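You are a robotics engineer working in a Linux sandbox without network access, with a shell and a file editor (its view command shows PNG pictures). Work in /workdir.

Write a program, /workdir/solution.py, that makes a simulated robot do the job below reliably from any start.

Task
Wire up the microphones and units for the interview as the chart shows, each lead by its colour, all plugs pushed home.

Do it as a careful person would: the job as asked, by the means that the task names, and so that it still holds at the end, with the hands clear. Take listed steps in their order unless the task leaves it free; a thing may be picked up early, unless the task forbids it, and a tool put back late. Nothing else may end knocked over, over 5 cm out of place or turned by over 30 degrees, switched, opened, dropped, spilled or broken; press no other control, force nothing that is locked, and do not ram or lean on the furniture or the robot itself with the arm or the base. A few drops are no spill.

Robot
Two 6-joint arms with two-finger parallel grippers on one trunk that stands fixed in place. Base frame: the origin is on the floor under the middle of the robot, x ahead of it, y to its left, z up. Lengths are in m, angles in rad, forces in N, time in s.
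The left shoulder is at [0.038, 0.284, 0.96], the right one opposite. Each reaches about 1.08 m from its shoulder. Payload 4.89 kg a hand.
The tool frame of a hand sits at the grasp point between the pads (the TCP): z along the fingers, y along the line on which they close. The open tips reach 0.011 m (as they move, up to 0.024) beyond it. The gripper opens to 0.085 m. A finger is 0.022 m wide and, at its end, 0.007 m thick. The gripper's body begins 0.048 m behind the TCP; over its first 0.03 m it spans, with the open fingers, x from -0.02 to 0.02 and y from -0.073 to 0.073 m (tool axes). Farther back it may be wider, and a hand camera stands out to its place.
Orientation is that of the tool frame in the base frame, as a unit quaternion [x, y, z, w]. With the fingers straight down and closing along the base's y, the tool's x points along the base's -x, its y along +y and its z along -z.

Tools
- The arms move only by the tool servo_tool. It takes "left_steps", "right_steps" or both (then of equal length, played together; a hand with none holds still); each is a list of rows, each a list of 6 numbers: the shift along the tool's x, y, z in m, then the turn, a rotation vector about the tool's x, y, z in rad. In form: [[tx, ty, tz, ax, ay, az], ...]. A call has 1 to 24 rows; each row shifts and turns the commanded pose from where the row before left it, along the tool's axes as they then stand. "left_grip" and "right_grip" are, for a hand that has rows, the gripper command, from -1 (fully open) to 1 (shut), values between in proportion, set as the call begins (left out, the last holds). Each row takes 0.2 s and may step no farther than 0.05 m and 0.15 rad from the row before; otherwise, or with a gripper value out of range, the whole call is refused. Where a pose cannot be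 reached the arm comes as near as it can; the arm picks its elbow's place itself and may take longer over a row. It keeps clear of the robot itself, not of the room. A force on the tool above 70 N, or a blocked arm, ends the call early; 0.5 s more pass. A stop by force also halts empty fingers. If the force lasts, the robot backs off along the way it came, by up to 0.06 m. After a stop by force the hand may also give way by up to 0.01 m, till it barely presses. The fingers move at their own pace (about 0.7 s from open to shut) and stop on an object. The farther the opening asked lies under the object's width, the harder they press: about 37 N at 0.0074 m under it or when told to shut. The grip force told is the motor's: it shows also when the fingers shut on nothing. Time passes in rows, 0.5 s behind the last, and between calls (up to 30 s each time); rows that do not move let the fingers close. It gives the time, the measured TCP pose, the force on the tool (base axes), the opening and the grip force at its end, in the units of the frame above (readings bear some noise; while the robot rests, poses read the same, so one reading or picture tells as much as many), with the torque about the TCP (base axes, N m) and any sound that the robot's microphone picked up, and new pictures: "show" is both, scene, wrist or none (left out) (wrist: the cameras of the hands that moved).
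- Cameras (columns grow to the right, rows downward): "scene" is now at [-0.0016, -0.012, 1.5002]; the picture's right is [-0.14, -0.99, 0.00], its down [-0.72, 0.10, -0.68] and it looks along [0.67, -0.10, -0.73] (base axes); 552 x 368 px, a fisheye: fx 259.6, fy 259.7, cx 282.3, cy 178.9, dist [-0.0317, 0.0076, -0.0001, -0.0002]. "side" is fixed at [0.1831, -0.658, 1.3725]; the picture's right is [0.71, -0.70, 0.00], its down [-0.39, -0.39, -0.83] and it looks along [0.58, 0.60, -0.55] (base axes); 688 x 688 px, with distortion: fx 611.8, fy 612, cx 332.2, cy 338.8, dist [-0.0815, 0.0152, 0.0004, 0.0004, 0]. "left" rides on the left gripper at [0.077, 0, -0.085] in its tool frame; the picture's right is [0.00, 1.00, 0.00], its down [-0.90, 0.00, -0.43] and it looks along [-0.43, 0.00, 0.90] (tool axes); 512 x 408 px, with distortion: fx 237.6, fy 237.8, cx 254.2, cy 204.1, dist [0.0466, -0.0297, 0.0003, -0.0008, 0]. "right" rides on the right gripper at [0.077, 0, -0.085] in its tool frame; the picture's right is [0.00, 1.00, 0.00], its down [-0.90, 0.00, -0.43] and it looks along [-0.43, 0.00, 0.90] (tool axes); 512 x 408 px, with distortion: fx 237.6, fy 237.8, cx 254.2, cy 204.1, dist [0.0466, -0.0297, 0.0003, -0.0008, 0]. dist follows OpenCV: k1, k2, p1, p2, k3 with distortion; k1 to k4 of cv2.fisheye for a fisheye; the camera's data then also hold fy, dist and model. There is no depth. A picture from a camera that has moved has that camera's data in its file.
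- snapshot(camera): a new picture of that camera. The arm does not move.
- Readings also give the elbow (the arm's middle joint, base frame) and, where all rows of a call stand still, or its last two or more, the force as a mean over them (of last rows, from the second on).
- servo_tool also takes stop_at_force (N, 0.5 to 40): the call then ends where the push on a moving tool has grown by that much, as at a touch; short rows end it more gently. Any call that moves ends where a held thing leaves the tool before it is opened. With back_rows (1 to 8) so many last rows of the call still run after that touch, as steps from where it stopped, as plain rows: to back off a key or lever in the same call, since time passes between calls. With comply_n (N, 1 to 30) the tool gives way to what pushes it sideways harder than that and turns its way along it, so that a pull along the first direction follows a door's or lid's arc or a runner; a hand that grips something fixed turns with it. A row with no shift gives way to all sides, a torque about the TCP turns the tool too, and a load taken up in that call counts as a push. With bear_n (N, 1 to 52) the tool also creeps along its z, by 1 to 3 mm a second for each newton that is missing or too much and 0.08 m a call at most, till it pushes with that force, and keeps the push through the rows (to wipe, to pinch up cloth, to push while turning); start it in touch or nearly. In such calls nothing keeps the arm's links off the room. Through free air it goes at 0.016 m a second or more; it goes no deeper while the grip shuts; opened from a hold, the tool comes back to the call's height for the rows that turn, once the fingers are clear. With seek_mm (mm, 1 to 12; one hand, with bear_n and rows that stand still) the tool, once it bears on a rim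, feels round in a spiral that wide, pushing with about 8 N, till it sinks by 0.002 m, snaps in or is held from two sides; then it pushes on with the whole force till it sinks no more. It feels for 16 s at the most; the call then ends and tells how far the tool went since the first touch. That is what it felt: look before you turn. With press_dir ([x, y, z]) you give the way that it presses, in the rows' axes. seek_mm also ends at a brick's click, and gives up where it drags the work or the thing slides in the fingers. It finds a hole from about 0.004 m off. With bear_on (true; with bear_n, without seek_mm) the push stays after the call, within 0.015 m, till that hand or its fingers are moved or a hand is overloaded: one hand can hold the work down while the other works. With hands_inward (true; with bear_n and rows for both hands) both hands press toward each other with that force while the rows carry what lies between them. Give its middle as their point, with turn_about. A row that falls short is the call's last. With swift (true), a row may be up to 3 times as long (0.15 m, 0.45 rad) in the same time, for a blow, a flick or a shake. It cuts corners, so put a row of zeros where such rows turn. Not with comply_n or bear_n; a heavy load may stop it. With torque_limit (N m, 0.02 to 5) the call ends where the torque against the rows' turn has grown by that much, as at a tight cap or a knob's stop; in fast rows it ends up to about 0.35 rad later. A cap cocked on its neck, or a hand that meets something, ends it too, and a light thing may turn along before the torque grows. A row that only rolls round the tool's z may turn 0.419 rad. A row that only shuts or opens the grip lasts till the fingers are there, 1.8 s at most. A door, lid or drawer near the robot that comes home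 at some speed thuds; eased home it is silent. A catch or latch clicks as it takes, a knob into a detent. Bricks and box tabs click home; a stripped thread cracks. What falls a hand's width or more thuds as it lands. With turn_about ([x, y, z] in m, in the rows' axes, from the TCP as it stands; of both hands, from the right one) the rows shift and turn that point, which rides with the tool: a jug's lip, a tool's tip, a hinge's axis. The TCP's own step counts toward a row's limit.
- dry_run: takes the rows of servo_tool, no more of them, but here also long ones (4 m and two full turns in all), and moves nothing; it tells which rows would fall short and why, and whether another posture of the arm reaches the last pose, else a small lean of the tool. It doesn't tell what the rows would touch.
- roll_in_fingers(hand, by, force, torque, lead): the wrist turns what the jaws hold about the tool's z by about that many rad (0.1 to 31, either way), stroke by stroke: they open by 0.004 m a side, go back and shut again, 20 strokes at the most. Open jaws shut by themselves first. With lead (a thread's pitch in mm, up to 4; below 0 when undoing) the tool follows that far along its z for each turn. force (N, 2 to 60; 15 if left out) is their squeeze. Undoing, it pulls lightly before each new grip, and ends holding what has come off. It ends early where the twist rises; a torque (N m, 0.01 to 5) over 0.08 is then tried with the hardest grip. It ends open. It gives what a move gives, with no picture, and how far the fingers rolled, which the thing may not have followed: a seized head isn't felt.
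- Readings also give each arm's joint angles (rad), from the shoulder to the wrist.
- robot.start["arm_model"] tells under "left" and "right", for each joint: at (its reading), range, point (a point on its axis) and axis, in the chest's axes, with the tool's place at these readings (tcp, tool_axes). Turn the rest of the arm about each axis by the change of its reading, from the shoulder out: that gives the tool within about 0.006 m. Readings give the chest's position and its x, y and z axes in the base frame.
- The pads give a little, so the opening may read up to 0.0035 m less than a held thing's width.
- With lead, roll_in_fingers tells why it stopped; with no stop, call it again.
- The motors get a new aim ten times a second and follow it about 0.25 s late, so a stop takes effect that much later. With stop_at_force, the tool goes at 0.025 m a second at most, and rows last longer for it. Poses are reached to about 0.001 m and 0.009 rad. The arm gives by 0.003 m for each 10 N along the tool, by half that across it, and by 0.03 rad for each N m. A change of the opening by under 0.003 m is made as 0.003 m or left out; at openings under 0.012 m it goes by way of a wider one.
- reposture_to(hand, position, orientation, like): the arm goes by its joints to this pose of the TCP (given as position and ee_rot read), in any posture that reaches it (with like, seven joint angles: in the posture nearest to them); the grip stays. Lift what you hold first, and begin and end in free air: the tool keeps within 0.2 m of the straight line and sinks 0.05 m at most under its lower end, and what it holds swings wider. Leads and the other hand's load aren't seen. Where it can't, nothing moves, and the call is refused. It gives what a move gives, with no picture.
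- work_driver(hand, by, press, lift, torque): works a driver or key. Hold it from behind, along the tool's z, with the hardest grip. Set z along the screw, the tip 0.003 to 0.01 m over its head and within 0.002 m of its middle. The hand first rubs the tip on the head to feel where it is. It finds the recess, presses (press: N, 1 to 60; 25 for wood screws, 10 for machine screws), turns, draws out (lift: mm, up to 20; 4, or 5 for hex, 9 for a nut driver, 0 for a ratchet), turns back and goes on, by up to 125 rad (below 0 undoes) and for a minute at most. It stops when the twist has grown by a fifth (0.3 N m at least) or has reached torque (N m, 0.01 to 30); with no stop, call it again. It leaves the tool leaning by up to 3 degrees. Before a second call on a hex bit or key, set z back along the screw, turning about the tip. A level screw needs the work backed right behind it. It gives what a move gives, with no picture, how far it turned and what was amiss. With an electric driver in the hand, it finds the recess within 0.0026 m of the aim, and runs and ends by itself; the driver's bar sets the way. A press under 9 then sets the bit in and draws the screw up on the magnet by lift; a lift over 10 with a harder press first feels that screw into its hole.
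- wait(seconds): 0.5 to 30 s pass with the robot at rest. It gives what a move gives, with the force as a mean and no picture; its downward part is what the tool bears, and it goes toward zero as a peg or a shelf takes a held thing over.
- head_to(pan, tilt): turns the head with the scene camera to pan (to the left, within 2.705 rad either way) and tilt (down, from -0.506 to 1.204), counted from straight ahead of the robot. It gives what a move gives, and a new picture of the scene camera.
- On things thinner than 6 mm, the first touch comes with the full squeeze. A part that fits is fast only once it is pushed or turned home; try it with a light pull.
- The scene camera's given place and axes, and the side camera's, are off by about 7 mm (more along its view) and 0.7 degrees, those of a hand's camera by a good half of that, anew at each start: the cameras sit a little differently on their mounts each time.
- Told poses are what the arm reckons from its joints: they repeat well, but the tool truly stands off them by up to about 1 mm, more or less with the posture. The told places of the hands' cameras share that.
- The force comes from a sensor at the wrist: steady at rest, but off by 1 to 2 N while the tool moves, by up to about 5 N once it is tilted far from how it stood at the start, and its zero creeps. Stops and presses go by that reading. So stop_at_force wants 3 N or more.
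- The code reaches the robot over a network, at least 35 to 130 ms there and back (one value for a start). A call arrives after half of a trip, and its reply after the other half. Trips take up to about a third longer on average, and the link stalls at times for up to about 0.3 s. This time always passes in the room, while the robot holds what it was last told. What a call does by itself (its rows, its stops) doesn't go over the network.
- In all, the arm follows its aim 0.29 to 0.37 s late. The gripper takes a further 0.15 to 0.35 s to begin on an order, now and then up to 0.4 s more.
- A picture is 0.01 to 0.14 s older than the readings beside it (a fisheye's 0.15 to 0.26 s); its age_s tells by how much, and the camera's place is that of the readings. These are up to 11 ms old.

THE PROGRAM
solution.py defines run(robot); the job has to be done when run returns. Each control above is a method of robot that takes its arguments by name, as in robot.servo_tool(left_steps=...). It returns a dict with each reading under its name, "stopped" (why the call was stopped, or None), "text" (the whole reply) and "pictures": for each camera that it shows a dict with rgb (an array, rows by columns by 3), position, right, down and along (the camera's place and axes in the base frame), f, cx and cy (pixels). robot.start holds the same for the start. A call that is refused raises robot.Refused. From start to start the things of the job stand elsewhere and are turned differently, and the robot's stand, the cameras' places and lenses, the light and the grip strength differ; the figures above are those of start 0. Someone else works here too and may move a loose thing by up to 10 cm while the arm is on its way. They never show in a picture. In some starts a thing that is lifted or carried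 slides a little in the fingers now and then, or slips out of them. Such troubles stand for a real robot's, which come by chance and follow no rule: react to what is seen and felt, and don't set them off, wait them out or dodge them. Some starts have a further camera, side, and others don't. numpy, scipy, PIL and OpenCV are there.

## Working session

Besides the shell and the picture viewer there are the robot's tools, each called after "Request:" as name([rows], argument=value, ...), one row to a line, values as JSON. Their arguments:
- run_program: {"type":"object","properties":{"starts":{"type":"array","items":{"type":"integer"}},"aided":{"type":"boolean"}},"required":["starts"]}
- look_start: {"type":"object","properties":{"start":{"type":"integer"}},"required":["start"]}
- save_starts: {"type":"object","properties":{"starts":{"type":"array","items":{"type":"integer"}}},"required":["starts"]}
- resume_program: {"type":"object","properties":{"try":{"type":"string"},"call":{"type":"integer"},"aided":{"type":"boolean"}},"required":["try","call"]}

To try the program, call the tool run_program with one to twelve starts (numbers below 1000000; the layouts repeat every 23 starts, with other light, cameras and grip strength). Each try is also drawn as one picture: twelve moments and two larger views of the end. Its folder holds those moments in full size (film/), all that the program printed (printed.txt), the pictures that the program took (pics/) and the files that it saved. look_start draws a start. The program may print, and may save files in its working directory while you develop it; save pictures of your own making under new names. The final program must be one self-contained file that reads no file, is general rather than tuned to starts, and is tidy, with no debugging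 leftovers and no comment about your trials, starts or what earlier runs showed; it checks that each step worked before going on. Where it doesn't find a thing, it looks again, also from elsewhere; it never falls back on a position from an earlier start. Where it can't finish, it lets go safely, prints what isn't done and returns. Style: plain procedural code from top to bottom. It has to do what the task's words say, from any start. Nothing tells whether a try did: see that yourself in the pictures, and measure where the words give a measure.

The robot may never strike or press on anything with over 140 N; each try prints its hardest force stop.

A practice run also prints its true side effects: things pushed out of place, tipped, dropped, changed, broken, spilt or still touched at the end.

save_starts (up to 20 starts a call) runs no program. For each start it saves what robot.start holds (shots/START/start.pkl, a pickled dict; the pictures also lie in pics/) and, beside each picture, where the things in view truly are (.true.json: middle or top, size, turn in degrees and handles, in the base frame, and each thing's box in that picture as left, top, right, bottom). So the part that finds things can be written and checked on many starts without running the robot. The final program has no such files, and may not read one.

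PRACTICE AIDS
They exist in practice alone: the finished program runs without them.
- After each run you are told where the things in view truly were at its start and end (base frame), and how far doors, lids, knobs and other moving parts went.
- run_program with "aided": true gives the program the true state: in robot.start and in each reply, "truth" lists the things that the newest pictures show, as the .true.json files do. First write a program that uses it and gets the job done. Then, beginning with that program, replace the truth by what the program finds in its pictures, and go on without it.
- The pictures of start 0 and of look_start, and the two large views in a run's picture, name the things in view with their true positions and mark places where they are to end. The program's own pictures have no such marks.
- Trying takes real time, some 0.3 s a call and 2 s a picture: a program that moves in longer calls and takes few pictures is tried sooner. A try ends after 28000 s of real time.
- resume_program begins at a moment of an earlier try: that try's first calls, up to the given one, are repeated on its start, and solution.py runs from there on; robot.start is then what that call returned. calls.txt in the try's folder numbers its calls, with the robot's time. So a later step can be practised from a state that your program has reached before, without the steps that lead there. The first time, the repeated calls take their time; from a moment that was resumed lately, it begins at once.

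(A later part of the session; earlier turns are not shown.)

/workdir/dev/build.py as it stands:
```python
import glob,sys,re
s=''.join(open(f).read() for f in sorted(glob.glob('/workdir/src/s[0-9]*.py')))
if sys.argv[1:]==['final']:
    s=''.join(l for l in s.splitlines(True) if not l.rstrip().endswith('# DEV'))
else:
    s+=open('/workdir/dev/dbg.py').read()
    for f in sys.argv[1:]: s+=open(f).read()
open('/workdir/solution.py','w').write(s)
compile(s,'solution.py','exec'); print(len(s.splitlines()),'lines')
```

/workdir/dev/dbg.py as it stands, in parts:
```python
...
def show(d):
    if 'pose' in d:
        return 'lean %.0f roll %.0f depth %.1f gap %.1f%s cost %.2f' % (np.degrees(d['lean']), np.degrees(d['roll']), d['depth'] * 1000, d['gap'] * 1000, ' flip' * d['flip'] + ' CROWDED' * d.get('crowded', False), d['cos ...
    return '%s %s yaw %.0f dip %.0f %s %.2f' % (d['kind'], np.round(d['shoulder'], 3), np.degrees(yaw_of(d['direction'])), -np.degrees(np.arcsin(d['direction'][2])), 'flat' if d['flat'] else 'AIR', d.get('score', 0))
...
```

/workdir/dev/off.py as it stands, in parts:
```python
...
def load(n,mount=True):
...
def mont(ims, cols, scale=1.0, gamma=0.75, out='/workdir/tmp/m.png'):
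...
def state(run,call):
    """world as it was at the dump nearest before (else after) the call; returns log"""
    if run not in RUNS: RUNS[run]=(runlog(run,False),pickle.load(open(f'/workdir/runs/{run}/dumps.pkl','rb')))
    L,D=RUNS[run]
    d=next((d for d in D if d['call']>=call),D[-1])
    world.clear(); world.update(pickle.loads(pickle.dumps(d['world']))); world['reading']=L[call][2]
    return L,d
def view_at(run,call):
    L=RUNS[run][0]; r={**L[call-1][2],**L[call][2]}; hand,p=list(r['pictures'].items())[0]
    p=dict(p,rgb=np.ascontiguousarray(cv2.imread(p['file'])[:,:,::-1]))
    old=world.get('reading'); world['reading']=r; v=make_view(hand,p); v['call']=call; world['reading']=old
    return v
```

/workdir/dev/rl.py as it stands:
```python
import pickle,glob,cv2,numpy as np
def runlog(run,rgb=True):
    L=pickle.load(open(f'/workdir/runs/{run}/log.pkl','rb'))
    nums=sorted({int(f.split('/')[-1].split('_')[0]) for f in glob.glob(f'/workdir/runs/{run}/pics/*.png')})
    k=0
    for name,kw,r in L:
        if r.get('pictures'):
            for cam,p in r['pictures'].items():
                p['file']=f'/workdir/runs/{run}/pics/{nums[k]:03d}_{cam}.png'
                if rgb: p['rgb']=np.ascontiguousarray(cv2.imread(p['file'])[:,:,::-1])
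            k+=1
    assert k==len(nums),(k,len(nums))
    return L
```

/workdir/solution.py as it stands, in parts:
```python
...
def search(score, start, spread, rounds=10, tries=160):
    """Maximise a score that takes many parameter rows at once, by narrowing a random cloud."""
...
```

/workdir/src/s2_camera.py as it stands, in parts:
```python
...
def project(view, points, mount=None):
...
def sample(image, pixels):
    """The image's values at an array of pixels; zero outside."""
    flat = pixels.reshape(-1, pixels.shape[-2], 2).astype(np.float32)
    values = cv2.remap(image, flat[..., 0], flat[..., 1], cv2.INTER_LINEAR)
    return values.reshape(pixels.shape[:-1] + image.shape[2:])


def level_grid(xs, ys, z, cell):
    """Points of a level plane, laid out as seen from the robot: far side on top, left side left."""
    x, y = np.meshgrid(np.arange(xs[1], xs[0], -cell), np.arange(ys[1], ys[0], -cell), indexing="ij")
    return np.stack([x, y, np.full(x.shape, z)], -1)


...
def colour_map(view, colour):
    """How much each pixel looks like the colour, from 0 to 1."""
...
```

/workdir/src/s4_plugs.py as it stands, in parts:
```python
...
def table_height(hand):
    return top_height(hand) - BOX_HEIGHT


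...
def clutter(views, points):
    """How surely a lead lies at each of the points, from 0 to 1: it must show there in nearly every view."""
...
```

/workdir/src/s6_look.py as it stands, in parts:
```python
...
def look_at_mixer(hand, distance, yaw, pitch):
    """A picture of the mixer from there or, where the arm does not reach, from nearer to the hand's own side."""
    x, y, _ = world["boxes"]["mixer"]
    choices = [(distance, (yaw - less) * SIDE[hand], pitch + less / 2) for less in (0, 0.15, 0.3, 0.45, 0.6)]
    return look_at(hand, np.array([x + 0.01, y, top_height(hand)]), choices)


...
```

View /workdir/tmp/m.png

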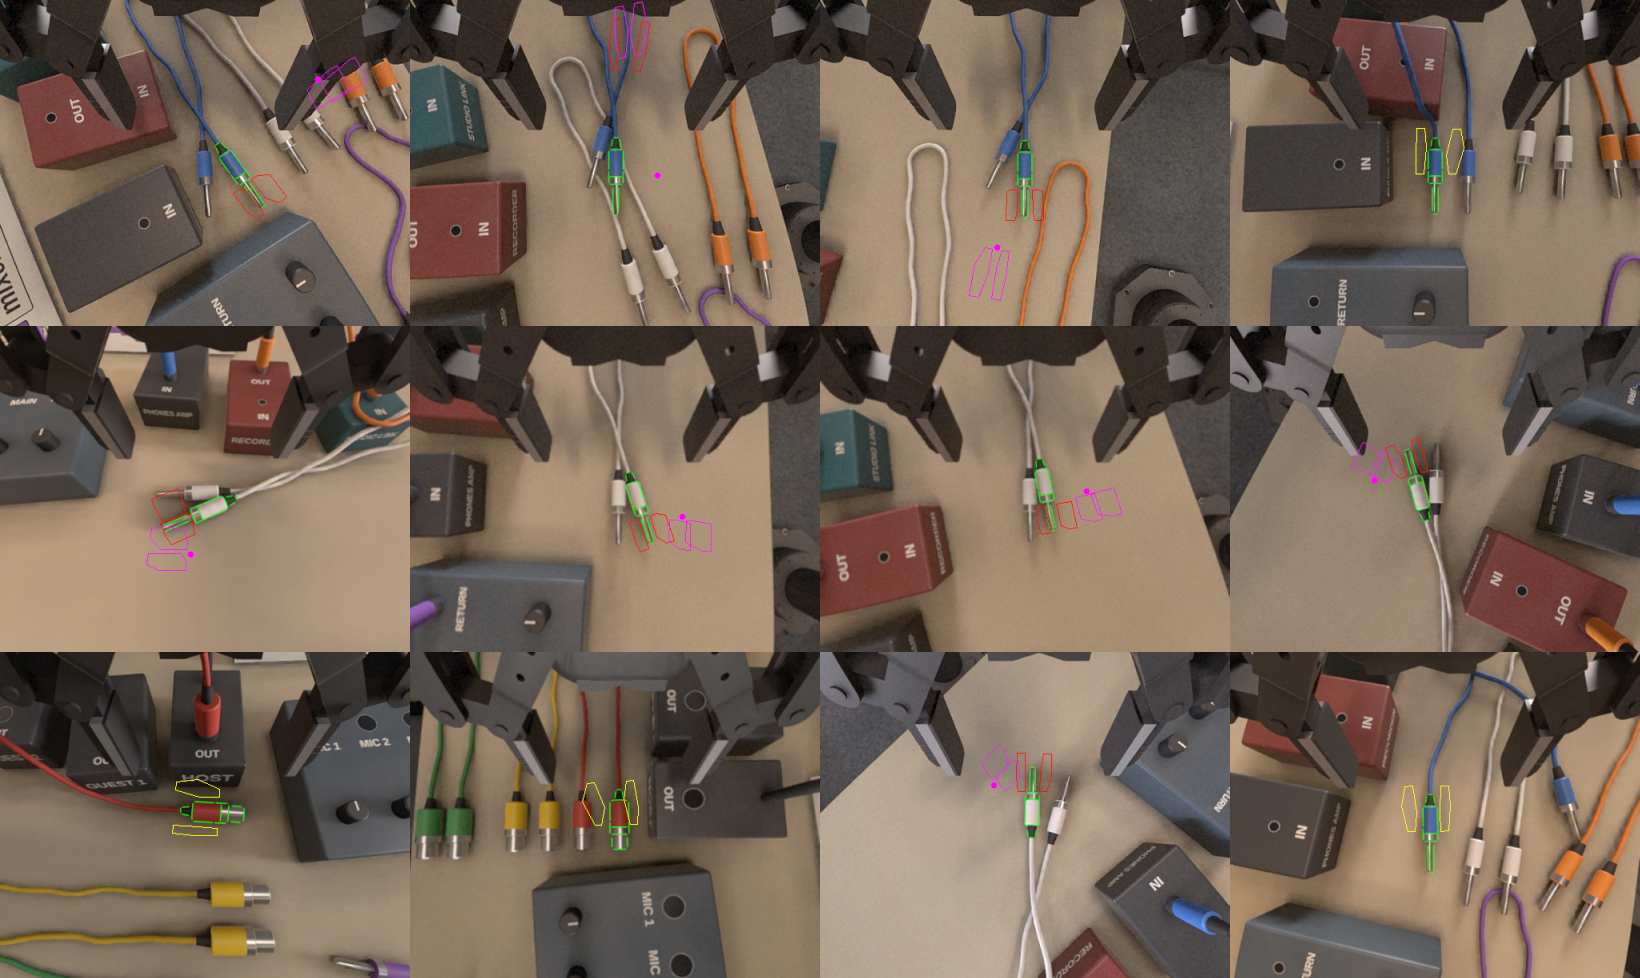

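```bash
cd /workdir; cat > tmp/c3.py <<'E'
import sys; sys.path.insert(0,'/workdir/dev')
from off import *
run='012_start66'; L,d=state(run,161); V=[view_at(run,k) for k in d['views']]
for n in d['neighbours']: print(n['colour'],show(n))
g=level_grid((0.62,0.87),(-0.5,-0.15),table_height('right')+0.003,0.001)
ims=[clutter(V,g)]
for v in V:
    px=project(v,g); ims.append((sample(v['rgb'],px)*(0.4+0.6*sample(v['free'],px)[...,None])).astype(np.uint8))
ims.append(np.max([sample(colour_map(V[0],c),project(V[0],g)) for c in ('orange',)],0))
mont(ims,3,1.3)
E
python3 tmp/c3.py
```

```text
purple jack [ 0.72  -0.064  0.748] yaw 103 dip -0 flat 1.15
purple jack [ 0.686 -0.071  0.748] yaw 102 dip -0 flat 1.15
orange jack [ 0.636 -0.294  0.748] yaw 85 dip -0 flat 1.10
orange jack [ 0.67  -0.297  0.748] yaw 87 dip -0 flat 1.10
white jack [ 0.753 -0.29   0.748] yaw 96 dip -0 flat 1.08
white jack [ 0.718 -0.297  0.748] yaw 103 dip -0 flat 1.06
blue jack [ 0.809 -0.279  0.748] yaw 100 dip -0 flat 1.06
```

View /workdir/tmp/m.png

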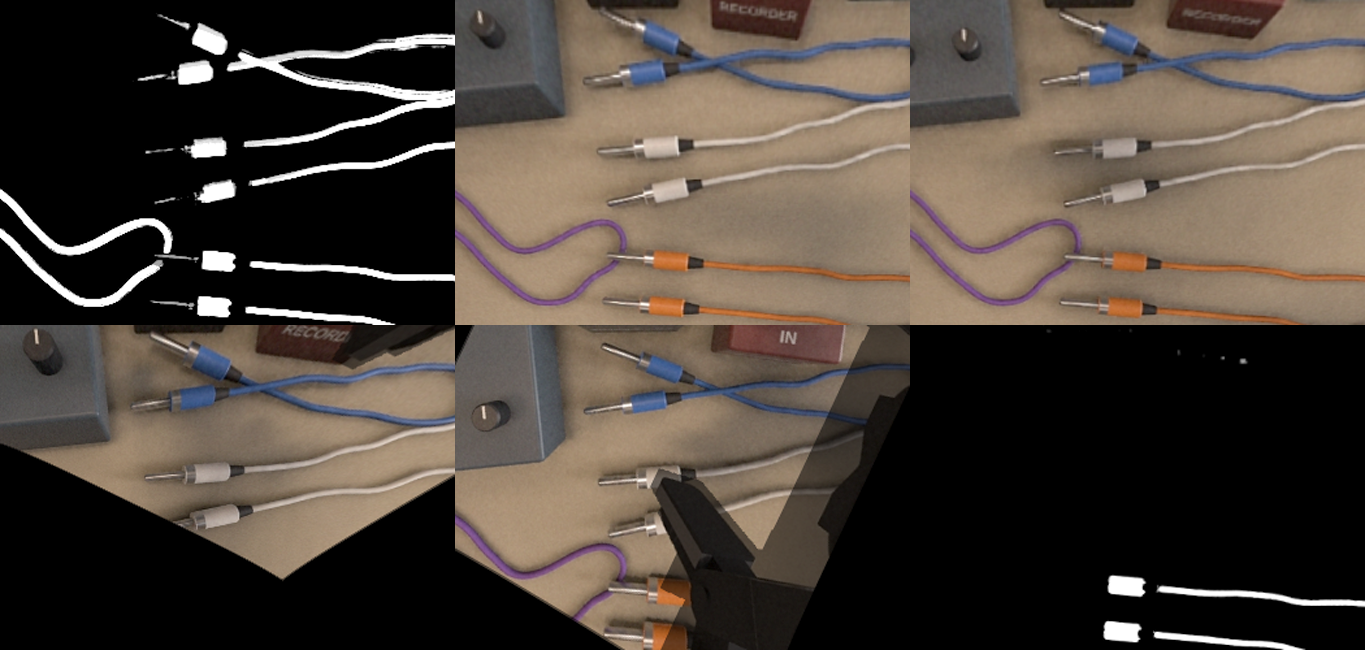

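```bash
cd /workdir; python3 dev/build.py; python3 -c "import ast;ast.parse(open('/workdir/solution.py').read())"; python3 -m pyflakes solution.py 2>&1 | head
```

```text
1705 lines
python3.13: No module named pyflakes
```

Request:
run_program(starts=[52,54,55,57,58,59,61,63,64,65,67,89])

```text
start 52: the program ran to its end; ended at 792 s after 394 calls; force stops 0; side effects: none; picture: runs/013_start52/film.png
truly, at the start (base frame, m): red patch lead middle [0.805, 0.289, 0.744]; red microphone plug middle [0.786, 0.146, 0.75], turned 180.0 degrees; red microphone plug middle [0.824, 0.146, 0.75], turned 0.0 degrees; yellow patch lead middle [0.735, 0.288, 0.744]; yellow microphone plug middle [0.718, 0.146, 0.75], turned 0.0 degrees; yellow microphone plug middle [0.752, 0.146, 0.75], turned -180.0 degrees; green patch lead middle [0.655, 0.312, 0.744]; green microphone plug middle [0.632, 0.17, 0.75], turned -3.0 degrees; green microphone plug middle [0.663, 0.168, 0.75], turned 177.0 degrees; blue patch lead middle [0.805, -0.379, 0.743]; blue jack plug middle [0.787, -0.242, 0.747], turned 0.0 degrees; blue jack plug middle [0.823, -0.242, 0.747], turned 179.0 degrees; white patch lead middle [0.724, -0.38, 0.743]; white jack plug middle [0.715, -0.242, 0.747], turned 176.0 degrees; white jack plug middle [0.75, -0.244, 0.747], turned -3.0 degrees; orange patch lead middle [0.642, -0.398, 0.743]
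truly, at the end (base frame, m): red patch lead middle [0.944, 0.106, 0.925]; red microphone plug middle [0.893, 0.064, 0.8], turned 105.0 degrees; red microphone plug middle [0.896, 0.145, 0.8], turned -166.0 degrees; yellow patch lead middle [0.879, 0.157, 0.833]; yellow microphone plug middle [0.893, 0.02, 0.8], turned 109.0 degrees; yellow microphone plug middle [0.872, 0.26, 0.8], turned 164.0 degrees; green patch lead middle [0.88, 0.179, 0.852]; green microphone plug middle [0.893, -0.024, 0.8], turned 141.0 degrees; green microphone plug middle [0.9, 0.361, 0.8], turned 167.0 degrees; blue patch lead middle [0.929, -0.157, 0.898]; blue jack plug middle [0.893, -0.069, 0.791], turned 59.0 degrees; blue jack plug middle [0.889, -0.241, 0.791], turned -9.0 degrees; white patch lead middle [0.885, -0.247, 0.832]; white jack plug middle [0.894, -0.113, 0.791], turned 124.0 degrees; white jack plug middle [0.886, -0.347, 0.791], turned -1.0 degrees; orange patch lead middle [0.932, -0.402, 0.917]
CPU 96 END 792 seated 14 {'---': 16, 'PINCH': 2, 'cone': 0, 'SHORT': 0, 'box again': 0, 'HEARD': 0, 'GONE': 0, 'UPRIGHT': 0, 'no clear': 0}

start 54: the program ran to its end; ended at 754 s after 375 calls; force stops 0; side effects: none; picture: runs/013_start54/film.png
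truly, at the start (base frame, m): red patch lead middle [0.805, 0.289, 0.744]; red microphone plug middle [0.786, 0.146, 0.75], turned 180.0 degrees; red microphone plug middle [0.824, 0.146, 0.75], turned 0.0 degrees; yellow patch lead middle [0.735, 0.288, 0.744]; yellow microphone plug middle [0.718, 0.146, 0.75], turned 0.0 degrees; yellow microphone plug middle [0.752, 0.146, 0.75], turned -180.0 degrees; green patch lead middle [0.638, 0.298, 0.744]; green microphone plug middle [0.634, 0.155, 0.75], turned 5.0 degrees; green microphone plug middle [0.665, 0.157, 0.75], turned -175.0 degrees; blue patch lead middle [0.8, -0.382, 0.743]; blue jack plug middle [0.793, -0.244, 0.747], turned -4.0 degrees; blue jack plug middle [0.828, -0.247, 0.747], turned 175.0 degrees; white patch lead middle [0.738, -0.362, 0.743]; white jack plug middle [0.716, -0.226, 0.747], turned -179.0 degrees; white jack plug middle [0.751, -0.225, 0.747], turned 2.0 degrees; orange patch lead middle [0.643, -0.374, 0.743]
truly, at the end (base frame, m): red patch lead middle [0.944, 0.119, 0.921]; red microphone plug middle [0.898, 0.066, 0.8], turned 128.0 degrees; red microphone plug middle [0.885, 0.149, 0.8], turned -157.0 degrees; yellow patch lead middle [0.881, 0.172, 0.83]; yellow microphone plug middle [0.901, 0.022, 0.8], turned 144.0 degrees; yellow microphone plug middle [0.939, 0.26, 0.8], turned 174.0 degrees; green patch lead middle [0.879, 0.178, 0.853]; green microphone plug middle [0.903, -0.022, 0.8], turned 144.0 degrees; green microphone plug middle [0.893, 0.36, 0.8], turned 168.0 degrees; blue patch lead middle [0.898, -0.193, 0.838]; blue jack plug middle [0.893, -0.245, 0.791], turned -5.0 degrees; blue jack plug middle [0.907, -0.066, 0.791], turned -169.0 degrees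; white patch lead middle [0.885, -0.239, 0.832]; white jack plug middle [0.909, -0.11, 0.791], turned 101.0 degrees; white jack plug middle [0.871, -0.336, 0.791], turned -11.0 degrees; orange patch lead middle [0.893, -0.406, 0.908]
CPU 95 END 754 seated 14 {'---': 15, 'PINCH': 1, 'cone': 1, 'SHORT': 0, 'box again': 0, 'HEARD': 0, 'GONE': 0, 'UPRIGHT': 0, 'no clear': 0}

start 55: the program ran to its end; ended at 703 s after 365 calls; force stops 0; side effects: none; picture: runs/013_start55/film.png
truly, at the start (base frame, m): red patch lead middle [0.817, 0.339, 0.744]; red microphone plug middle [0.789, 0.197, 0.75], turned 176.0 degrees; red microphone plug middle [0.828, 0.195, 0.75], turned -4.0 degrees; yellow patch lead middle [0.735, 0.338, 0.744]; yellow microphone plug middle [0.718, 0.196, 0.75], turned 0.0 degrees; yellow microphone plug middle [0.752, 0.196, 0.75], turned -180.0 degrees; green patch lead middle [0.652, 0.387, 0.744]; green microphone plug middle [0.643, 0.244, 0.75], turned 3.0 degrees; green microphone plug middle [0.674, 0.245, 0.75], turned -177.0 degrees; blue patch lead middle [0.814, -0.343, 0.743]; blue jack plug middle [0.792, -0.21, 0.747], turned 10.0 degrees; blue jack plug middle [0.827, -0.204, 0.747], turned -171.0 degrees; white patch lead middle [0.727, -0.331, 0.743]; white jack plug middle [0.715, -0.193, 0.747], turned 177.0 degrees; white jack plug middle [0.75, -0.194, 0.747], turned -2.0 degrees; orange patch lead middle [0.642, -0.338, 0.743]
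truly, at the end (base frame, m): red patch lead middle [0.952, 0.158, 0.92]; red microphone plug middle [0.895, 0.114, 0.8], turned 134.0 degrees; red microphone plug middle [0.898, 0.198, 0.8], turned -155.0 degrees; yellow patch lead middle [0.885, 0.211, 0.833]; yellow microphone plug middle [0.895, 0.07, 0.8], turned 103.0 degrees; yellow microphone plug middle [0.924, 0.303, 0.8], turned 171.0 degrees; green patch lead middle [0.89, 0.219, 0.854]; green microphone plug middle [0.894, 0.026, 0.8], turned 126.0 degrees; green microphone plug middle [0.92, 0.387, 0.8], turned 169.0 degrees; blue patch lead middle [0.915, -0.105, 0.907]; blue jack plug middle [0.894, -0.018, 0.791], turned 57.0 degrees; blue jack plug middle [0.935, -0.193, 0.792], turned 12.0 degrees; white patch lead middle [0.876, -0.199, 0.832]; white jack plug middle [0.894, -0.062, 0.791], turned 140.0 degrees; white jack plug middle [0.896, -0.295, 0.791], turned 0.0 degrees; orange patch lead middle [0.946, -0.375, 0.91]
CPU 95 END 703 seated 14 {'---': 15, 'PINCH': 1, 'cone': 0, 'SHORT': 0, 'box again': 0, 'HEARD': 0, 'GONE': 0, 'UPRIGHT': 0, 'no clear': 0}

start 57: the program ran to its end; ended at 755 s after 365 calls; force stops 0; side effects: none; picture: runs/013_start57/film.png
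truly, at the start (base frame, m): red patch lead middle [0.805, 0.189, 0.744]; red microphone plug middle [0.786, 0.046, 0.75], turned 180.0 degrees; red microphone plug middle [0.824, 0.046, 0.75], turned 0.0 degrees; yellow patch lead middle [0.735, 0.188, 0.744]; yellow microphone plug middle [0.718, 0.046, 0.75], turned 0.0 degrees; yellow microphone plug middle [0.752, 0.046, 0.75], turned -180.0 degrees; green patch lead middle [0.638, 0.193, 0.744]; green microphone plug middle [0.633, 0.049, 0.75], turned 4.0 degrees; green microphone plug middle [0.665, 0.051, 0.75], turned -176.0 degrees; blue patch lead middle [0.805, -0.479, 0.743]; blue jack plug middle [0.787, -0.342, 0.747], turned 0.0 degrees; blue jack plug middle [0.823, -0.342, 0.747], turned 179.0 degrees; white patch lead middle [0.747, -0.519, 0.743]; white jack plug middle [0.718, -0.384, 0.747], turned -176.0 degrees; white jack plug middle [0.753, -0.381, 0.747], turned 5.0 degrees; orange patch lead middle [0.652, -0.505, 0.743]
truly, at the end (base frame, m): red patch lead middle [0.947, 0.023, 0.924]; red microphone plug middle [0.906, -0.032, 0.8], turned 128.0 degrees; red microphone plug middle [0.894, 0.06, 0.8], turned -155.0 degrees; yellow patch lead middle [0.87, 0.054, 0.831]; yellow microphone plug middle [0.91, -0.076, 0.8], turned 126.0 degrees; yellow microphone plug middle [0.891, 0.151, 0.8], turned -179.0 degrees; green patch lead middle [0.88, 0.085, 0.848]; green microphone plug middle [0.914, -0.119, 0.8], turned 130.0 degrees; green microphone plug middle [0.893, 0.265, 0.8], turned 170.0 degrees; blue patch lead middle [0.941, -0.261, 0.896]; blue jack plug middle [0.918, -0.164, 0.791], turned 62.0 degrees; blue jack plug middle [0.893, -0.345, 0.791], turned -9.0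 degrees; white patch lead middle [0.894, -0.325, 0.891]; white jack plug middle [0.923, -0.208, 0.791], turned 77.0 degrees; white jack plug middle [0.879, -0.445, 0.791], turned -1.0 degrees; orange patch lead middle [0.897, -0.531, 0.834]
CPU 87 END 755 seated 14 {'---': 14, 'PINCH': 0, 'cone': 0, 'SHORT': 0, 'box again': 0, 'HEARD': 0, 'GONE': 0, 'UPRIGHT': 0, 'no clear': 0}

start 58: the program ran to its end; ended at 811 s after 412 calls; force stops 0; side effects: none; picture: runs/013_start58/film.png
truly, at the start (base frame, m): red patch lead middle [0.805, 0.339, 0.744]; red microphone plug middle [0.786, 0.196, 0.75], turned 180.0 degrees; red microphone plug middle [0.824, 0.196, 0.75], turned 0.0 degrees; yellow patch lead middle [0.735, 0.338, 0.744]; yellow microphone plug middle [0.718, 0.196, 0.75], turned 0.0 degrees; yellow microphone plug middle [0.752, 0.196, 0.75], turned -180.0 degrees; green patch lead middle [0.652, 0.365, 0.744]; green microphone plug middle [0.645, 0.222, 0.75], turned 3.0 degrees; green microphone plug middle [0.676, 0.223, 0.75], turned -177.0 degrees; blue patch lead middle [0.781, -0.347, 0.744]; blue jack plug middle [0.792, -0.214, 0.747], turned 169.0 degrees; blue jack plug middle [0.826, -0.212, 0.747], turned 169.0 degrees; white patch lead middle [0.739, -0.338, 0.744]; white jack plug middle [0.718, -0.2, 0.747], turned 176.0 degrees; white jack plug middle [0.753, -0.203, 0.747], turned 0.0 degrees; orange patch lead middle [0.668, -0.329, 0.743]
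truly, at the end (base frame, m): red patch lead middle [0.937, 0.159, 0.919]; red microphone plug middle [0.87, 0.119, 0.8], turned 125.0 degrees; red microphone plug middle [0.894, 0.212, 0.8], turned -156.0 degrees; yellow patch lead middle [0.857, 0.224, 0.819]; yellow microphone plug middle [0.876, 0.076, 0.8], turned 110.0 degrees; yellow microphone plug middle [0.88, 0.319, 0.8], turned 178.0 degrees; green patch lead middle [0.889, 0.231, 0.864]; green microphone plug middle [0.882, 0.032, 0.8], turned 142.0 degrees; green microphone plug middle [0.942, 0.412, 0.801], turned 169.0 degrees; blue patch lead middle [0.879, -0.143, 0.806]; blue jack plug middle [0.888, -0.012, 0.791], turned 96.0 degrees; blue jack plug middle [0.893, -0.195, 0.791], turned -17.0 degrees; white patch lead middle [0.886, -0.185, 0.832]; white jack plug middle [0.894, -0.055, 0.791], turned 31.0 degrees; white jack plug middle [0.898, -0.287, 0.791], turned -31.0 degrees; orange patch lead middle [0.966, -0.361, 0.911]
CPU 102 END 811 seated 14 {'---': 16, 'PINCH': 2, 'cone': 1, 'SHORT': 0, 'box again': 0, 'HEARD': 0, 'GONE': 0, 'UPRIGHT': 0, 'no clear': 0}

start 59: the program ran to its end; ended at 784 s after 378 calls; force stops 0; side effects: none; picture: runs/013_start59/film.png
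truly, at the start (base frame, m): red patch lead middle [0.811, 0.248, 0.744]; red microphone plug middle [0.799, 0.107, 0.75], turned 177.0 degrees; red microphone plug middle [0.837, 0.105, 0.75], turned -3.0 degrees; yellow patch lead middle [0.735, 0.238, 0.744]; yellow microphone plug middle [0.718, 0.096, 0.75], turned 0.0 degrees; yellow microphone plug middle [0.752, 0.096, 0.75], turned -180.0 degrees; green patch lead middle [0.655, 0.23, 0.744]; green microphone plug middle [0.647, 0.086, 0.75], turned 3.0 degrees; green microphone plug middle [0.678, 0.088, 0.75], turned -177.0 degrees; blue patch lead middle [0.824, -0.43, 0.743]; blue jack plug middle [0.799, -0.294, 0.747], turned 3.0 degrees; blue jack plug middle [0.834, -0.292, 0.747], turned -178.0 degrees; white patch lead middle [0.747, -0.428, 0.743]; white jack plug middle [0.717, -0.293, 0.747], turned -175.0 degrees; white jack plug middle [0.752, -0.289, 0.747], turned 6.0 degrees; orange patch lead middle [0.671, -0.424, 0.743]
truly, at the end (base frame, m): red patch lead middle [0.962, 0.062, 0.919]; red microphone plug middle [0.913, 0.013, 0.8], turned 117.0 degrees; red microphone plug middle [0.901, 0.095, 0.8], turned -168.0 degrees; yellow patch lead middle [0.881, 0.104, 0.865]; yellow microphone plug middle [0.913, -0.031, 0.8], turned 151.0 degrees; yellow microphone plug middle [0.946, 0.189, 0.8], turned 178.0 degrees; green patch lead middle [0.883, 0.128, 0.845]; green microphone plug middle [0.914, -0.075, 0.8], turned 144.0 degrees; green microphone plug middle [0.884, 0.306, 0.8], turned 170.0 degrees; blue patch lead middle [0.876, -0.219, 0.818]; blue jack plug middle [0.894, -0.296, 0.791], turned -10.0 degrees; blue jack plug middle [0.915, -0.119, 0.791], turned 34.0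 degrees; white patch lead middle [0.874, -0.297, 0.852]; white jack plug middle [0.916, -0.163, 0.791], turned 77.0 degrees; white jack plug middle [0.908, -0.393, 0.791], turned -11.0 degrees; orange patch lead middle [0.961, -0.471, 0.905]
CPU 100 END 784 seated 14 {'---': 15, 'PINCH': 1, 'cone': 0, 'SHORT': 0, 'box again': 0, 'HEARD': 0, 'GONE': 0, 'UPRIGHT': 0, 'no clear': 0}

start 61: the program ran to its end; ended at 725 s after 354 calls; force stops 0; side effects: none; picture: runs/013_start61/film.png
truly, at the start (base frame, m): red patch lead middle [0.81, 0.323, 0.744]; red microphone plug middle [0.789, 0.181, 0.75], turned 180.0 degrees; red microphone plug middle [0.828, 0.18, 0.75], turned 0.0 degrees; yellow patch lead middle [0.735, 0.288, 0.744]; yellow microphone plug middle [0.718, 0.146, 0.75], turned 0.0 degrees; yellow microphone plug middle [0.752, 0.146, 0.75], turned -180.0 degrees; green patch lead middle [0.693, 0.317, 0.745]; green microphone plug middle [0.636, 0.181, 0.75], turned 163.0 degrees; green microphone plug middle [0.673, 0.179, 0.75], turned 168.0 degrees; blue patch lead middle [0.798, -0.382, 0.743]; blue jack plug middle [0.789, -0.244, 0.747], turned -3.0 degrees; blue jack plug middle [0.824, -0.246, 0.747], turned 176.0 degrees; white patch lead middle [0.737, -0.364, 0.743]; white jack plug middle [0.714, -0.228, 0.747], turned -178.0 degrees; white jack plug middle [0.748, -0.226, 0.747], turned 3.0 degrees; orange patch lead middle [0.66, -0.405, 0.743]
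truly, at the end (base frame, m): red patch lead middle [0.911, 0.124, 0.934]; red microphone plug middle [0.895, 0.07, 0.8], turned 102.0 degrees; red microphone plug middle [0.893, 0.169, 0.8], turned -174.0 degrees; yellow patch lead middle [0.861, 0.172, 0.815]; yellow microphone plug middle [0.895, 0.026, 0.8], turned 144.0 degrees; yellow microphone plug middle [0.89, 0.258, 0.8], turned -176.0 degrees; green patch lead middle [0.868, 0.183, 0.852]; green microphone plug middle [0.895, -0.018, 0.8], turned 133.0 degrees; green microphone plug middle [0.878, 0.367, 0.8], turned -175.0 degrees; blue patch lead middle [0.91, -0.156, 0.904]; blue jack plug middle [0.895, -0.062, 0.791], turned 65.0 degrees; blue jack plug middle [0.936, -0.244, 0.791], turned -2.0 degrees; white patch lead middle [0.894, -0.246, 0.831]; white jack plug middle [0.895, -0.106, 0.791], turned 79.0 degrees; white jack plug middle [0.885, -0.349, 0.792], turned 5.0 degrees; orange patch lead middle [0.954, -0.423, 0.908]
CPU 88 END 724 seated 14 {'---': 14, 'PINCH': 0, 'cone': 0, 'SHORT': 0, 'box again': 0, 'HEARD': 0, 'GONE': 0, 'UPRIGHT': 0, 'no clear': 0}

start 63: the program ran to its end; ended at 777 s after 384 calls; force stops 0; side effects: none; picture: runs/013_start63/film.png
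truly, at the start (base frame, m): red patch lead middle [0.805, 0.389, 0.744]; red microphone plug middle [0.786, 0.246, 0.75], turned 180.0 degrees; red microphone plug middle [0.824, 0.246, 0.75], turned 0.0 degrees; yellow patch lead middle [0.735, 0.388, 0.744]; yellow microphone plug middle [0.718, 0.246, 0.75], turned 0.0 degrees; yellow microphone plug middle [0.752, 0.246, 0.75], turned -180.0 degrees; green patch lead middle [0.669, 0.416, 0.744]; green microphone plug middle [0.64, 0.275, 0.75], turned -6.0 degrees; green microphone plug middle [0.671, 0.272, 0.75], turned 174.0 degrees; blue patch lead middle [0.823, -0.287, 0.743]; blue jack plug middle [0.8, -0.151, 0.747], turned 2.0 degrees; blue jack plug middle [0.835, -0.15, 0.747], turned -179.0 degrees; white patch lead middle [0.74, -0.296, 0.743]; white jack plug middle [0.719, -0.16, 0.747], turned -179.0 degrees; white jack plug middle [0.754, -0.159, 0.747], turned 2.0 degrees; orange patch lead middle [0.657, -0.294, 0.743]
truly, at the end (base frame, m): red patch lead middle [0.899, 0.206, 0.934]; red microphone plug middle [0.861, 0.166, 0.8], turned 126.0 degrees; red microphone plug middle [0.888, 0.249, 0.8], turned -155.0 degrees; yellow patch lead middle [0.835, 0.268, 0.829]; yellow microphone plug middle [0.865, 0.122, 0.8], turned 127.0 degrees; yellow microphone plug middle [0.876, 0.363, 0.8], turned -167.0 degrees; green patch lead middle [0.859, 0.28, 0.86]; green microphone plug middle [0.869, 0.079, 0.8], turned 150.0 degrees; green microphone plug middle [0.895, 0.462, 0.8], turned 167.0 degrees; blue patch lead middle [0.892, -0.059, 0.905]; blue jack plug middle [0.873, 0.034, 0.791], turned 65.0 degrees; blue jack plug middle [0.898, -0.149, 0.791], turned -9.0 degrees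; white patch lead middle [0.863, -0.15, 0.827]; white jack plug middle [0.877, -0.01, 0.791], turned 103.0 degrees; white jack plug middle [0.89, -0.245, 0.791], turned -8.0 degrees; orange patch lead middle [0.926, -0.299, 0.918]
CPU 90 END 777 seated 14 {'---': 15, 'PINCH': 1, 'cone': 0, 'SHORT': 0, 'box again': 0, 'HEARD': 0, 'GONE': 0, 'UPRIGHT': 0, 'no clear': 0}

start 64: the program ran to its end; ended at 833 s after 406 calls; force stops 0; side effects: none; picture: runs/013_start64/film.png
truly, at the start (base frame, m): red patch lead middle [0.798, 0.3, 0.744]; red microphone plug middle [0.788, 0.156, 0.75], turned -176.0 degrees; red microphone plug middle [0.827, 0.159, 0.75], turned 4.0 degrees; yellow patch lead middle [0.735, 0.288, 0.744]; yellow microphone plug middle [0.718, 0.146, 0.75], turned 0.0 degrees; yellow microphone plug middle [0.752, 0.146, 0.75], turned -180.0 degrees; green patch lead middle [0.668, 0.324, 0.744]; green microphone plug middle [0.648, 0.181, 0.75], turned -2.0 degrees; green microphone plug middle [0.679, 0.18, 0.75], turned 178.0 degrees; blue patch lead middle [0.811, -0.376, 0.743]; blue jack plug middle [0.796, -0.238, 0.747], turned -1.0 degrees; blue jack plug middle [0.832, -0.239, 0.747], turned 178.0 degrees; white patch lead middle [0.728, -0.433, 0.743]; white jack plug middle [0.726, -0.295, 0.747], turned 173.0 degrees; white jack plug middle [0.76, -0.299, 0.747], turned -6.0 degrees; orange patch lead middle [0.656, -0.395, 0.743]
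truly, at the end (base frame, m): red patch lead middle [0.949, 0.124, 0.926]; red microphone plug middle [0.909, 0.07, 0.8], turned 123.0 degrees; red microphone plug middle [0.899, 0.16, 0.8], turned -155.0 degrees; yellow patch lead middle [0.878, 0.17, 0.827]; yellow microphone plug middle [0.913, 0.027, 0.8], turned 112.0 degrees; yellow microphone plug middle [0.911, 0.262, 0.801], turned -174.0 degrees; green patch lead middle [0.894, 0.184, 0.856]; green microphone plug middle [0.917, -0.017, 0.8], turned 154.0 degrees; green microphone plug middle [0.911, 0.369, 0.8], turned 170.0 degrees; blue patch lead middle [0.935, -0.155, 0.906]; blue jack plug middle [0.921, -0.061, 0.791], turned 61.0 degrees; blue jack plug middle [0.93, -0.246, 0.791], turned 0.0 degrees; white patch lead middle [0.878, -0.245, 0.83]; white jack plug middle [0.925, -0.105, 0.791], turned 78.0 degrees; white jack plug middle [0.875, -0.349, 0.791], turned -8.0 degrees; orange patch lead middle [0.884, -0.431, 0.817]
CPU 98 END 833 seated 14 {'---': 16, 'PINCH': 2, 'cone': 1, 'SHORT': 0, 'box again': 0, 'HEARD': 0, 'GONE': 0, 'UPRIGHT': 0, 'no clear': 0}

start 65: the program ran to its end; ended at 730 s after 391 calls; force stops 0; side effects: none; picture: runs/013_start65/film.png
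truly, at the start (base frame, m): red patch lead middle [0.805, 0.289, 0.744]; red microphone plug middle [0.786, 0.146, 0.75], turned 180.0 degrees; red microphone plug middle [0.824, 0.146, 0.75], turned 0.0 degrees; yellow patch lead middle [0.735, 0.288, 0.744]; yellow microphone plug middle [0.718, 0.146, 0.75], turned 0.0 degrees; yellow microphone plug middle [0.752, 0.146, 0.75], turned -180.0 degrees; green patch lead middle [0.653, 0.321, 0.744]; green microphone plug middle [0.647, 0.178, 0.75], turned 4.0 degrees; green microphone plug middle [0.678, 0.18, 0.75], turned -176.0 degrees; blue patch lead middle [0.805, -0.379, 0.743]; blue jack plug middle [0.787, -0.242, 0.747], turned 0.0 degrees; blue jack plug middle [0.823, -0.242, 0.747], turned 179.0 degrees; white patch lead middle [0.735, -0.379, 0.743]; white jack plug middle [0.718, -0.242, 0.747], turned 179.0 degrees; white jack plug middle [0.752, -0.242, 0.747], turned 0.0 degrees; orange patch lead middle [0.627, -0.361, 0.743]
truly, at the end (base frame, m): red patch lead middle [0.833, 0.171, 0.83]; red microphone plug middle [0.893, 0.16, 0.8], turned 170.0 degrees; red microphone plug middle [0.878, 0.068, 0.8], turned -3.0 degrees; yellow patch lead middle [0.858, 0.17, 0.821]; yellow microphone plug middle [0.879, 0.024, 0.8], turned 106.0 degrees; yellow microphone plug middle [0.891, 0.26, 0.8], turned 169.0 degrees; green patch lead middle [0.874, 0.179, 0.858]; green microphone plug middle [0.881, -0.02, 0.8], turned 145.0 degrees; green microphone plug middle [0.906, 0.361, 0.8], turned 174.0 degrees; blue patch lead middle [0.896, -0.155, 0.907]; blue jack plug middle [0.882, -0.064, 0.791], turned 74.0 degrees; blue jack plug middle [0.91, -0.241, 0.791], turned 5.0 degrees; white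 patch lead middle [0.871, -0.243, 0.834]; white jack plug middle [0.884, -0.108, 0.791], turned 130.0 degrees; white jack plug middle [0.873, -0.337, 0.791], turned 2.0 degrees; orange patch lead middle [0.931, -0.403, 0.911]
CPU 94 END 730 seated 14 {'---': 15, 'PINCH': 0, 'cone': 0, 'SHORT': 0, 'box again': 1, 'HEARD': 0, 'GONE': 0, 'UPRIGHT': 0, 'no clear': 0}

start 67: the program ran to its end; ended at 676 s after 350 calls; force stops 0; side effects: none; picture: runs/013_start67/film.png
truly, at the start (base frame, m): red patch lead middle [0.805, 0.289, 0.744]; red microphone plug middle [0.786, 0.146, 0.75], turned 180.0 degrees; red microphone plug middle [0.824, 0.146, 0.75], turned 0.0 degrees; yellow patch lead middle [0.735, 0.288, 0.744]; yellow microphone plug middle [0.718, 0.146, 0.75], turned 0.0 degrees; yellow microphone plug middle [0.752, 0.145, 0.75], turned -180.0 degrees; green patch lead middle [0.669, 0.323, 0.744]; green microphone plug middle [0.641, 0.182, 0.75], turned -14.0 degrees; green microphone plug middle [0.674, 0.181, 0.75], turned -1.0 degrees; blue patch lead middle [0.82, -0.385, 0.743]; blue jack plug middle [0.791, -0.255, 0.747], turned 15.0 degrees; blue jack plug middle [0.825, -0.246, 0.747], turned -166.0 degrees; white patch lead middle [0.735, -0.379, 0.743]; white jack plug middle [0.718, -0.242, 0.747], turned 179.0 degrees; white jack plug middle [0.752, -0.242, 0.747], turned 0.0 degrees; orange patch lead middle [0.645, -0.412, 0.743]
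truly, at the end (base frame, m): red patch lead middle [0.948, 0.119, 0.921]; red microphone plug middle [0.898, 0.065, 0.8], turned 124.0 degrees; red microphone plug middle [0.893, 0.16, 0.8], turned -165.0 degrees; yellow patch lead middle [0.874, 0.16, 0.834]; yellow microphone plug middle [0.9, 0.021, 0.8], turned 112.0 degrees; yellow microphone plug middle [0.879, 0.261, 0.8], turned 179.0 degrees; green patch lead middle [0.878, 0.176, 0.854]; green microphone plug middle [0.902, -0.023, 0.801], turned 129.0 degrees; green microphone plug middle [0.893, 0.36, 0.8], turned 177.0 degrees; blue patch lead middle [0.934, -0.152, 0.904]; blue jack plug middle [0.904, -0.067, 0.792], turned 63.0 degrees; blue jack plug middle [0.905, -0.238, 0.791], turned 12.0 degrees; white patch lead middle [0.894, -0.249, 0.832]; white jack plug middle [0.907, -0.111, 0.791], turned 102.0 degrees; white jack plug middle [0.883, -0.35, 0.791], turned 0.0 degrees; orange patch lead middle [0.895, -0.407, 0.9]
CPU 86 END 676 seated 14 {'---': 14, 'PINCH': 0, 'cone': 0, 'SHORT': 0, 'box again': 0, 'HEARD': 0, 'GONE': 0, 'UPRIGHT': 0, 'no clear': 0}

start 89: the program ran to its end; ended at 930 s after 460 calls; force stops 0; side effects: none; picture: runs/013_start89/film.png
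truly, at the start (base frame, m): red patch lead middle [0.805, 0.239, 0.744]; red microphone plug middle [0.786, 0.096, 0.75], turned 180.0 degrees; red microphone plug middle [0.824, 0.096, 0.75], turned 0.0 degrees; yellow patch lead middle [0.735, 0.238, 0.744]; yellow microphone plug middle [0.718, 0.096, 0.75], turned 0.0 degrees; yellow microphone plug middle [0.752, 0.096, 0.75], turned -180.0 degrees; green patch lead middle [0.639, 0.236, 0.744]; green microphone plug middle [0.632, 0.092, 0.75], turned 4.0 degrees; green microphone plug middle [0.663, 0.094, 0.75], turned -176.0 degrees; blue patch lead middle [0.819, -0.427, 0.744]; blue jack plug middle [0.812, -0.287, 0.747], turned 13.0 degrees; blue jack plug middle [0.843, -0.299, 0.749], turned -166.0 degrees; white patch lead middle [0.764, -0.436, 0.743]; white jack plug middle [0.722, -0.305, 0.747], turned -169.0 degrees; white jack plug middle [0.756, -0.298, 0.747], turned 5.0 degrees; orange patch lead middle [0.642, -0.44, 0.743]
truly, at the end (base frame, m): red patch lead middle [0.954, 0.054, 0.902]; red microphone plug middle [0.872, 0.02, 0.8], turned 130.0 degrees; red microphone plug middle [0.889, 0.1, 0.8], turned -165.0 degrees; yellow patch lead middle [0.889, 0.123, 0.845]; yellow microphone plug middle [0.876, -0.023, 0.8], turned 110.0 degrees; yellow microphone plug middle [0.976, 0.197, 0.8], turned 174.0 degrees; green patch lead middle [0.873, 0.134, 0.858]; green microphone plug middle [0.881, -0.067, 0.8], turned 144.0 degrees; green microphone plug middle [0.902, 0.317, 0.8], turned 169.0 degrees; blue patch lead middle [0.854, -0.236, 0.818]; blue jack plug middle [0.885, -0.111, 0.791], turned 6.0 degrees; blue jack plug middle [0.881, -0.283, 0.791], turned 160.0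 degrees; white patch lead middle [0.856, -0.292, 0.83]; white jack plug middle [0.89, -0.155, 0.791], turned 79.0 degrees; white jack plug middle [0.879, -0.386, 0.791], turned -11.0 degrees; orange patch lead middle [0.947, -0.459, 0.913]
CPU 125 END 930 seated 14 {'---': 19, 'PINCH': 4, 'cone': 1, 'SHORT': 0, 'box again': 1, 'HEARD': 1, 'GONE': 1, 'UPRIGHT': 0, 'no clear': 0}
```

```bash
cd /workdir
cp -r src old/src_v4; cp solution.py old/solution_v4_dev.py
python3 dev/ns.py 013 89 65 | sed 's/<[0-9]* stands in[^>]*>//g' | grep -v -E "^[0-9]+ [a-z]+: seen [0-9.,]+ close [^<]*SNAP[0-9]+ *$"; python3 - <<'E'
import pickle,glob,re
for f in sorted(glob.glob('/workdir/runs/013_start*/log.pkl')):
    L=pickle.load(open(f,'rb')); m=re.search(r'arm so far: (\d+)',L[-1][2]['text'])
    print(f.split('/')[3], m and m.group(1), end='; ')
E
```

```text
===== 89
159 blue: seen 1.03,1.02 close 0.811 -0.28 0.748 y100 d-0 f 1.10 <163 PINCH lean 45 roll -7 depth 3.9 gap 23.8 CROWDED cost 4.57 ('pin [ 0.805 -0.243  0.748] yaw 100 dip -0 flat 1.> |t-0.9 g6.0 <170 resting [ 0.712 -0.36   0.748] 90 0.43>
175 blue: seen 1.04,0.97 close 0.84 -0.295 0.748 y81 d-0 f 1.10 <179 PINCH None ('jack [ 0.84  -0.295  0.748] yaw 81 dip -0 flat 1.10', 'lean 0 roll -7 depth 3.7 gap 23.8 flip cos> |t-0.9 g14.0 <186 resting [ 0.727 -0.235  0.748] 90 0.88>
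238 purple: seen 1.10,1.10 close 0.723 -0.065 0.748 y103 d-0 f 1.11 <242 PINCH None ('pin [ 0.715 -0.028  0.748] yaw 103 dip -0 flat 1.11', 'lean 0 roll -7 depth 4.2 gap 15.6 cost 0.2> |t-1.0 g6.0 <249 resting [ 0.667 -0.065  0.748] 90 0.84>
254 purple: seen 1.07,1.07 close 0.666 -0.063 0.748 y112 d-0 f 1.00 <258 PINCH lean 45 roll 0 depth 6.1 gap 23.8 CROWDED cost 5.17 ('pin [ 0.652 -0.027  0.748] yaw 112 dip -0 flat 1.0> |t-0.6 g6.0 <265 resting [ 0.652 -0.103  0.748] 90 0.78>
389 white: seen 0.96 close 0.72 -0.304 0.748 y130 d-0 f 0.98 | mixer MAIN L45 R0 6.1 23.8 0.00 0.35 |t-1.0 g13.6 <401 HEARD pop> ih [0.6 -0.5 -0.5 -0.1] 1.0 yaw0 c0.88 try6.2 . . . . . ih [-2.7 0.4 5.7 -0. ] 0.66 <416 cone 0.0088 [-0.9 -2.  -0.2]> SNAP15     <426 box again amp [ 0.923 -0.289  0.   ] [ 0.714  0.911 -0.277  0.   ] [[0.841, 0.903, -0.28, 0.14], [0.748, 0.912>  <426 GONE ('amp', 'IN')>                          
===== 65
18 red: seen 1.10,1.09 close 0.824 0.131 0.75 y-91 d0 f 1.10 | host OUT L31 R13 4.5 29.4 0.87 1.76 |t-0.6 g19.6 ih [0.9 1.1 -1.8 -0.3] 0.98 yaw0 c0.58 try-0.1 try0.1 try0.3 try0.0 try-0.2 try0.4 try0.3 <55 resting [0.695 0.071 0.75 ] 270 1.03> <62 box again host [0.914 0.162 0.   ] [1.118 0.914 0.16  0.   ] [[1.101, 0.913, 0.16, 0.0], [0.865, 0.897, 0.068,>
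013_start52 None; 013_start54 None; 013_start55 None; 013_start57 None; 013_start58 None; 013_start59 None; 013_start61 None; 013_start63 None; 013_start64 None; 013_start65 None; 013_start67 None; 013_start89 None; 
```

```bash
cd /workdir; python3 dev/ns.py 013 52 54 55 58 59 63 64 | sed 's/<[0-9]* stands in[^>]*>//g' | grep -v -E "^[0-9]+ [a-z]+: seen [0-9.,]+ close [^<]*SNAP[0-9]+ *$" | cut -c1-330
```

```text
===== 52
284 orange: seen 1.06 close 0.69 -0.347 0.748 y125 d10 A 1.10 <288 PINCH lean 45 roll 0 depth 9.0 gap 23.8 CROWDED cost 4.00 ('pin [ 0.669 -0.316  0.741] yaw 125 dip 10 AIR 1.10> |t-1.5 g6.5 <295 resting [ 0.677 -0.307  0.748] 90 0.45>
300 orange: seen 1.07 close 0.681 -0.31 0.748 y122 d-0 f 1.07 <304 PINCH lean 45 roll 0 depth 6.1 gap 23.8 CROWDED cost 4.00 ('pin [ 0.661 -0.278  0.748] yaw 122 dip -0 flat 1.0> |t-1.4 g6.0 <311 resting [ 0.662 -0.33   0.748] 105 0.54>
===== 54
152 blue: seen 1.07,1.05 close 0.829 -0.24 0.747 y87 d-0 f 1.10 <156 PINCH None ('jack [ 0.829 -0.24   0.747] yaw 87 dip -0 flat 1.10', 'lean 0 roll -7 depth 4.0 gap 23.8 flip cos> |t-1.3 g13.6 <164 resting [ 0.719 -0.16   0.747] 90 1.03>
339 white: seen 0.94 close 0.705 -0.227 0.747 y129 d-0 f 0.93 | mixer MAIN L45 R0 6.1 23.8 0.00 0.35 |t-1.1 g14.1 ih [-0.4 -0.6 -0.8 0.1] 1.06 yaw0 c0.93 try5.9 . . . . . ih [7.6 2.4 10. 0.2] 0.67 <366 cone 0.0092 [-1.3 -0.3 -1.1]> SNAP15                             
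===== 55
273 orange: seen 1.01 close 0.698 -0.3 0.752 y133 d2 A 1.10 <277 PINCH lean 45 roll 0 depth 9.0 gap 23.8 CROWDED cost 4.00 ('pin [ 0.672 -0.272  0.751] yaw 133 dip 2 AIR 1.10'> |t-1.3 g5.9 <284 resting [ 0.663 -0.26   0.749] 90 0.41>
===== 58
40 red: seen 1.04 close 0.775 0.18 0.749 y-112 d0 f 1.08 | mixer MIC 1 L38 R-7 6.4 29.4 0.38 1.01 |t0.1 g19.2 ih [1.3 1.9 2. 0. ] 0.87 yaw0 c0.75 try-0.2 try4.9 . . . . . ih [-3.8 -0.5 2.8 1. ] 0.66 <71 cone 0.0084 [-0.9  1.4 -1.6]> . . . SNAP22 
199 blue: seen 0.98 close 0.781 -0.205 0.747 y82 d-0 f 0.77 <209 PINCH lean 45 roll 0 depth 6.1 gap 23.8 CROWDED cost 5.06 ('pin [ 0.787 -0.167  0.747] yaw 82 dip -0 flat 0.77> |t-0.6 g6.0 <216 resting [ 0.73  -0.145  0.747] 105 0.69>
221 blue: seen 0.96 close 0.728 -0.145 0.747 y123 d-0 f 1.03 <225 PINCH lean 45 roll 0 depth 6.1 gap 23.8 CROWDED cost 5.17 ('pin [ 0.707 -0.113  0.747] yaw 123 dip -0 flat 1.0> |t-0.3 g6.0 <232 resting [ 0.715 -0.105  0.747] 90 1.23>
===== 59
184 blue: seen 1.07 close 0.837 -0.284 0.748 y106 d9 A 1.10 <188 PINCH None ('cord [ 0.85  -0.337  0.756] yaw 112 dip 23 AIR 0.00', 'lean 20 roll 0 depth 5.0 gap 18.5 cost 0.7> g4.0 <195 resting [ 0.714 -0.184  0.748] 90 0.61>
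===== 63
291 orange: seen 1.00 close 0.704 -0.266 0.749 y131 d10 A 1.08 <295 PINCH lean 45 roll 0 depth 9.0 gap 23.8 CROWDED cost 4.00 ('pin [ 0.68  -0.238  0.742] yaw 131 dip 10 AIR 1.08> |t-1.4 g6.0 <302 resting [ 0.669 -0.266  0.748] 105 0.45>
===== 64
286 orange: seen 1.05 close 0.702 -0.375 0.748 y129 d9 A 1.10 <290 PINCH lean 45 roll 0 depth 9.0 gap 23.8 CROWDED cost 4.00 ('pin [ 0.678 -0.346  0.742] yaw 129 dip 9 AIR 1.10'> |t-0.6 g5.9 <297 resting [ 0.688 -0.315  0.748] 90 0.43>
302 orange: seen 1.06 close 0.694 -0.323 0.748 y122 d-0 f 1.09 <306 PINCH lean 45 roll 0 depth 6.1 gap 23.8 CROWDED cost 4.37 ('pin [ 0.674 -0.291  0.748] yaw 122 dip -0 flat 1.0> |t-0.7 g5.9 <313 resting [ 0.763 -0.223  0.748] 90 0.53>
318 orange: seen 1.03 close 0.765 -0.229 0.748 y106 d-0 f 1.10 | recorder OUT L45 R0 6.1 23.8 0.55 0.9 |t-0.6 g13.9 ih [0.3 -0.3 0.4 0.3] 1.0 yaw0 c0.94 try5.3 . . . . . ih [-6.3 -0.1 2.4 0.2] 0.69 <345 cone 0.0079 [-2.7  1.9  0.3]> SNAP15 
```

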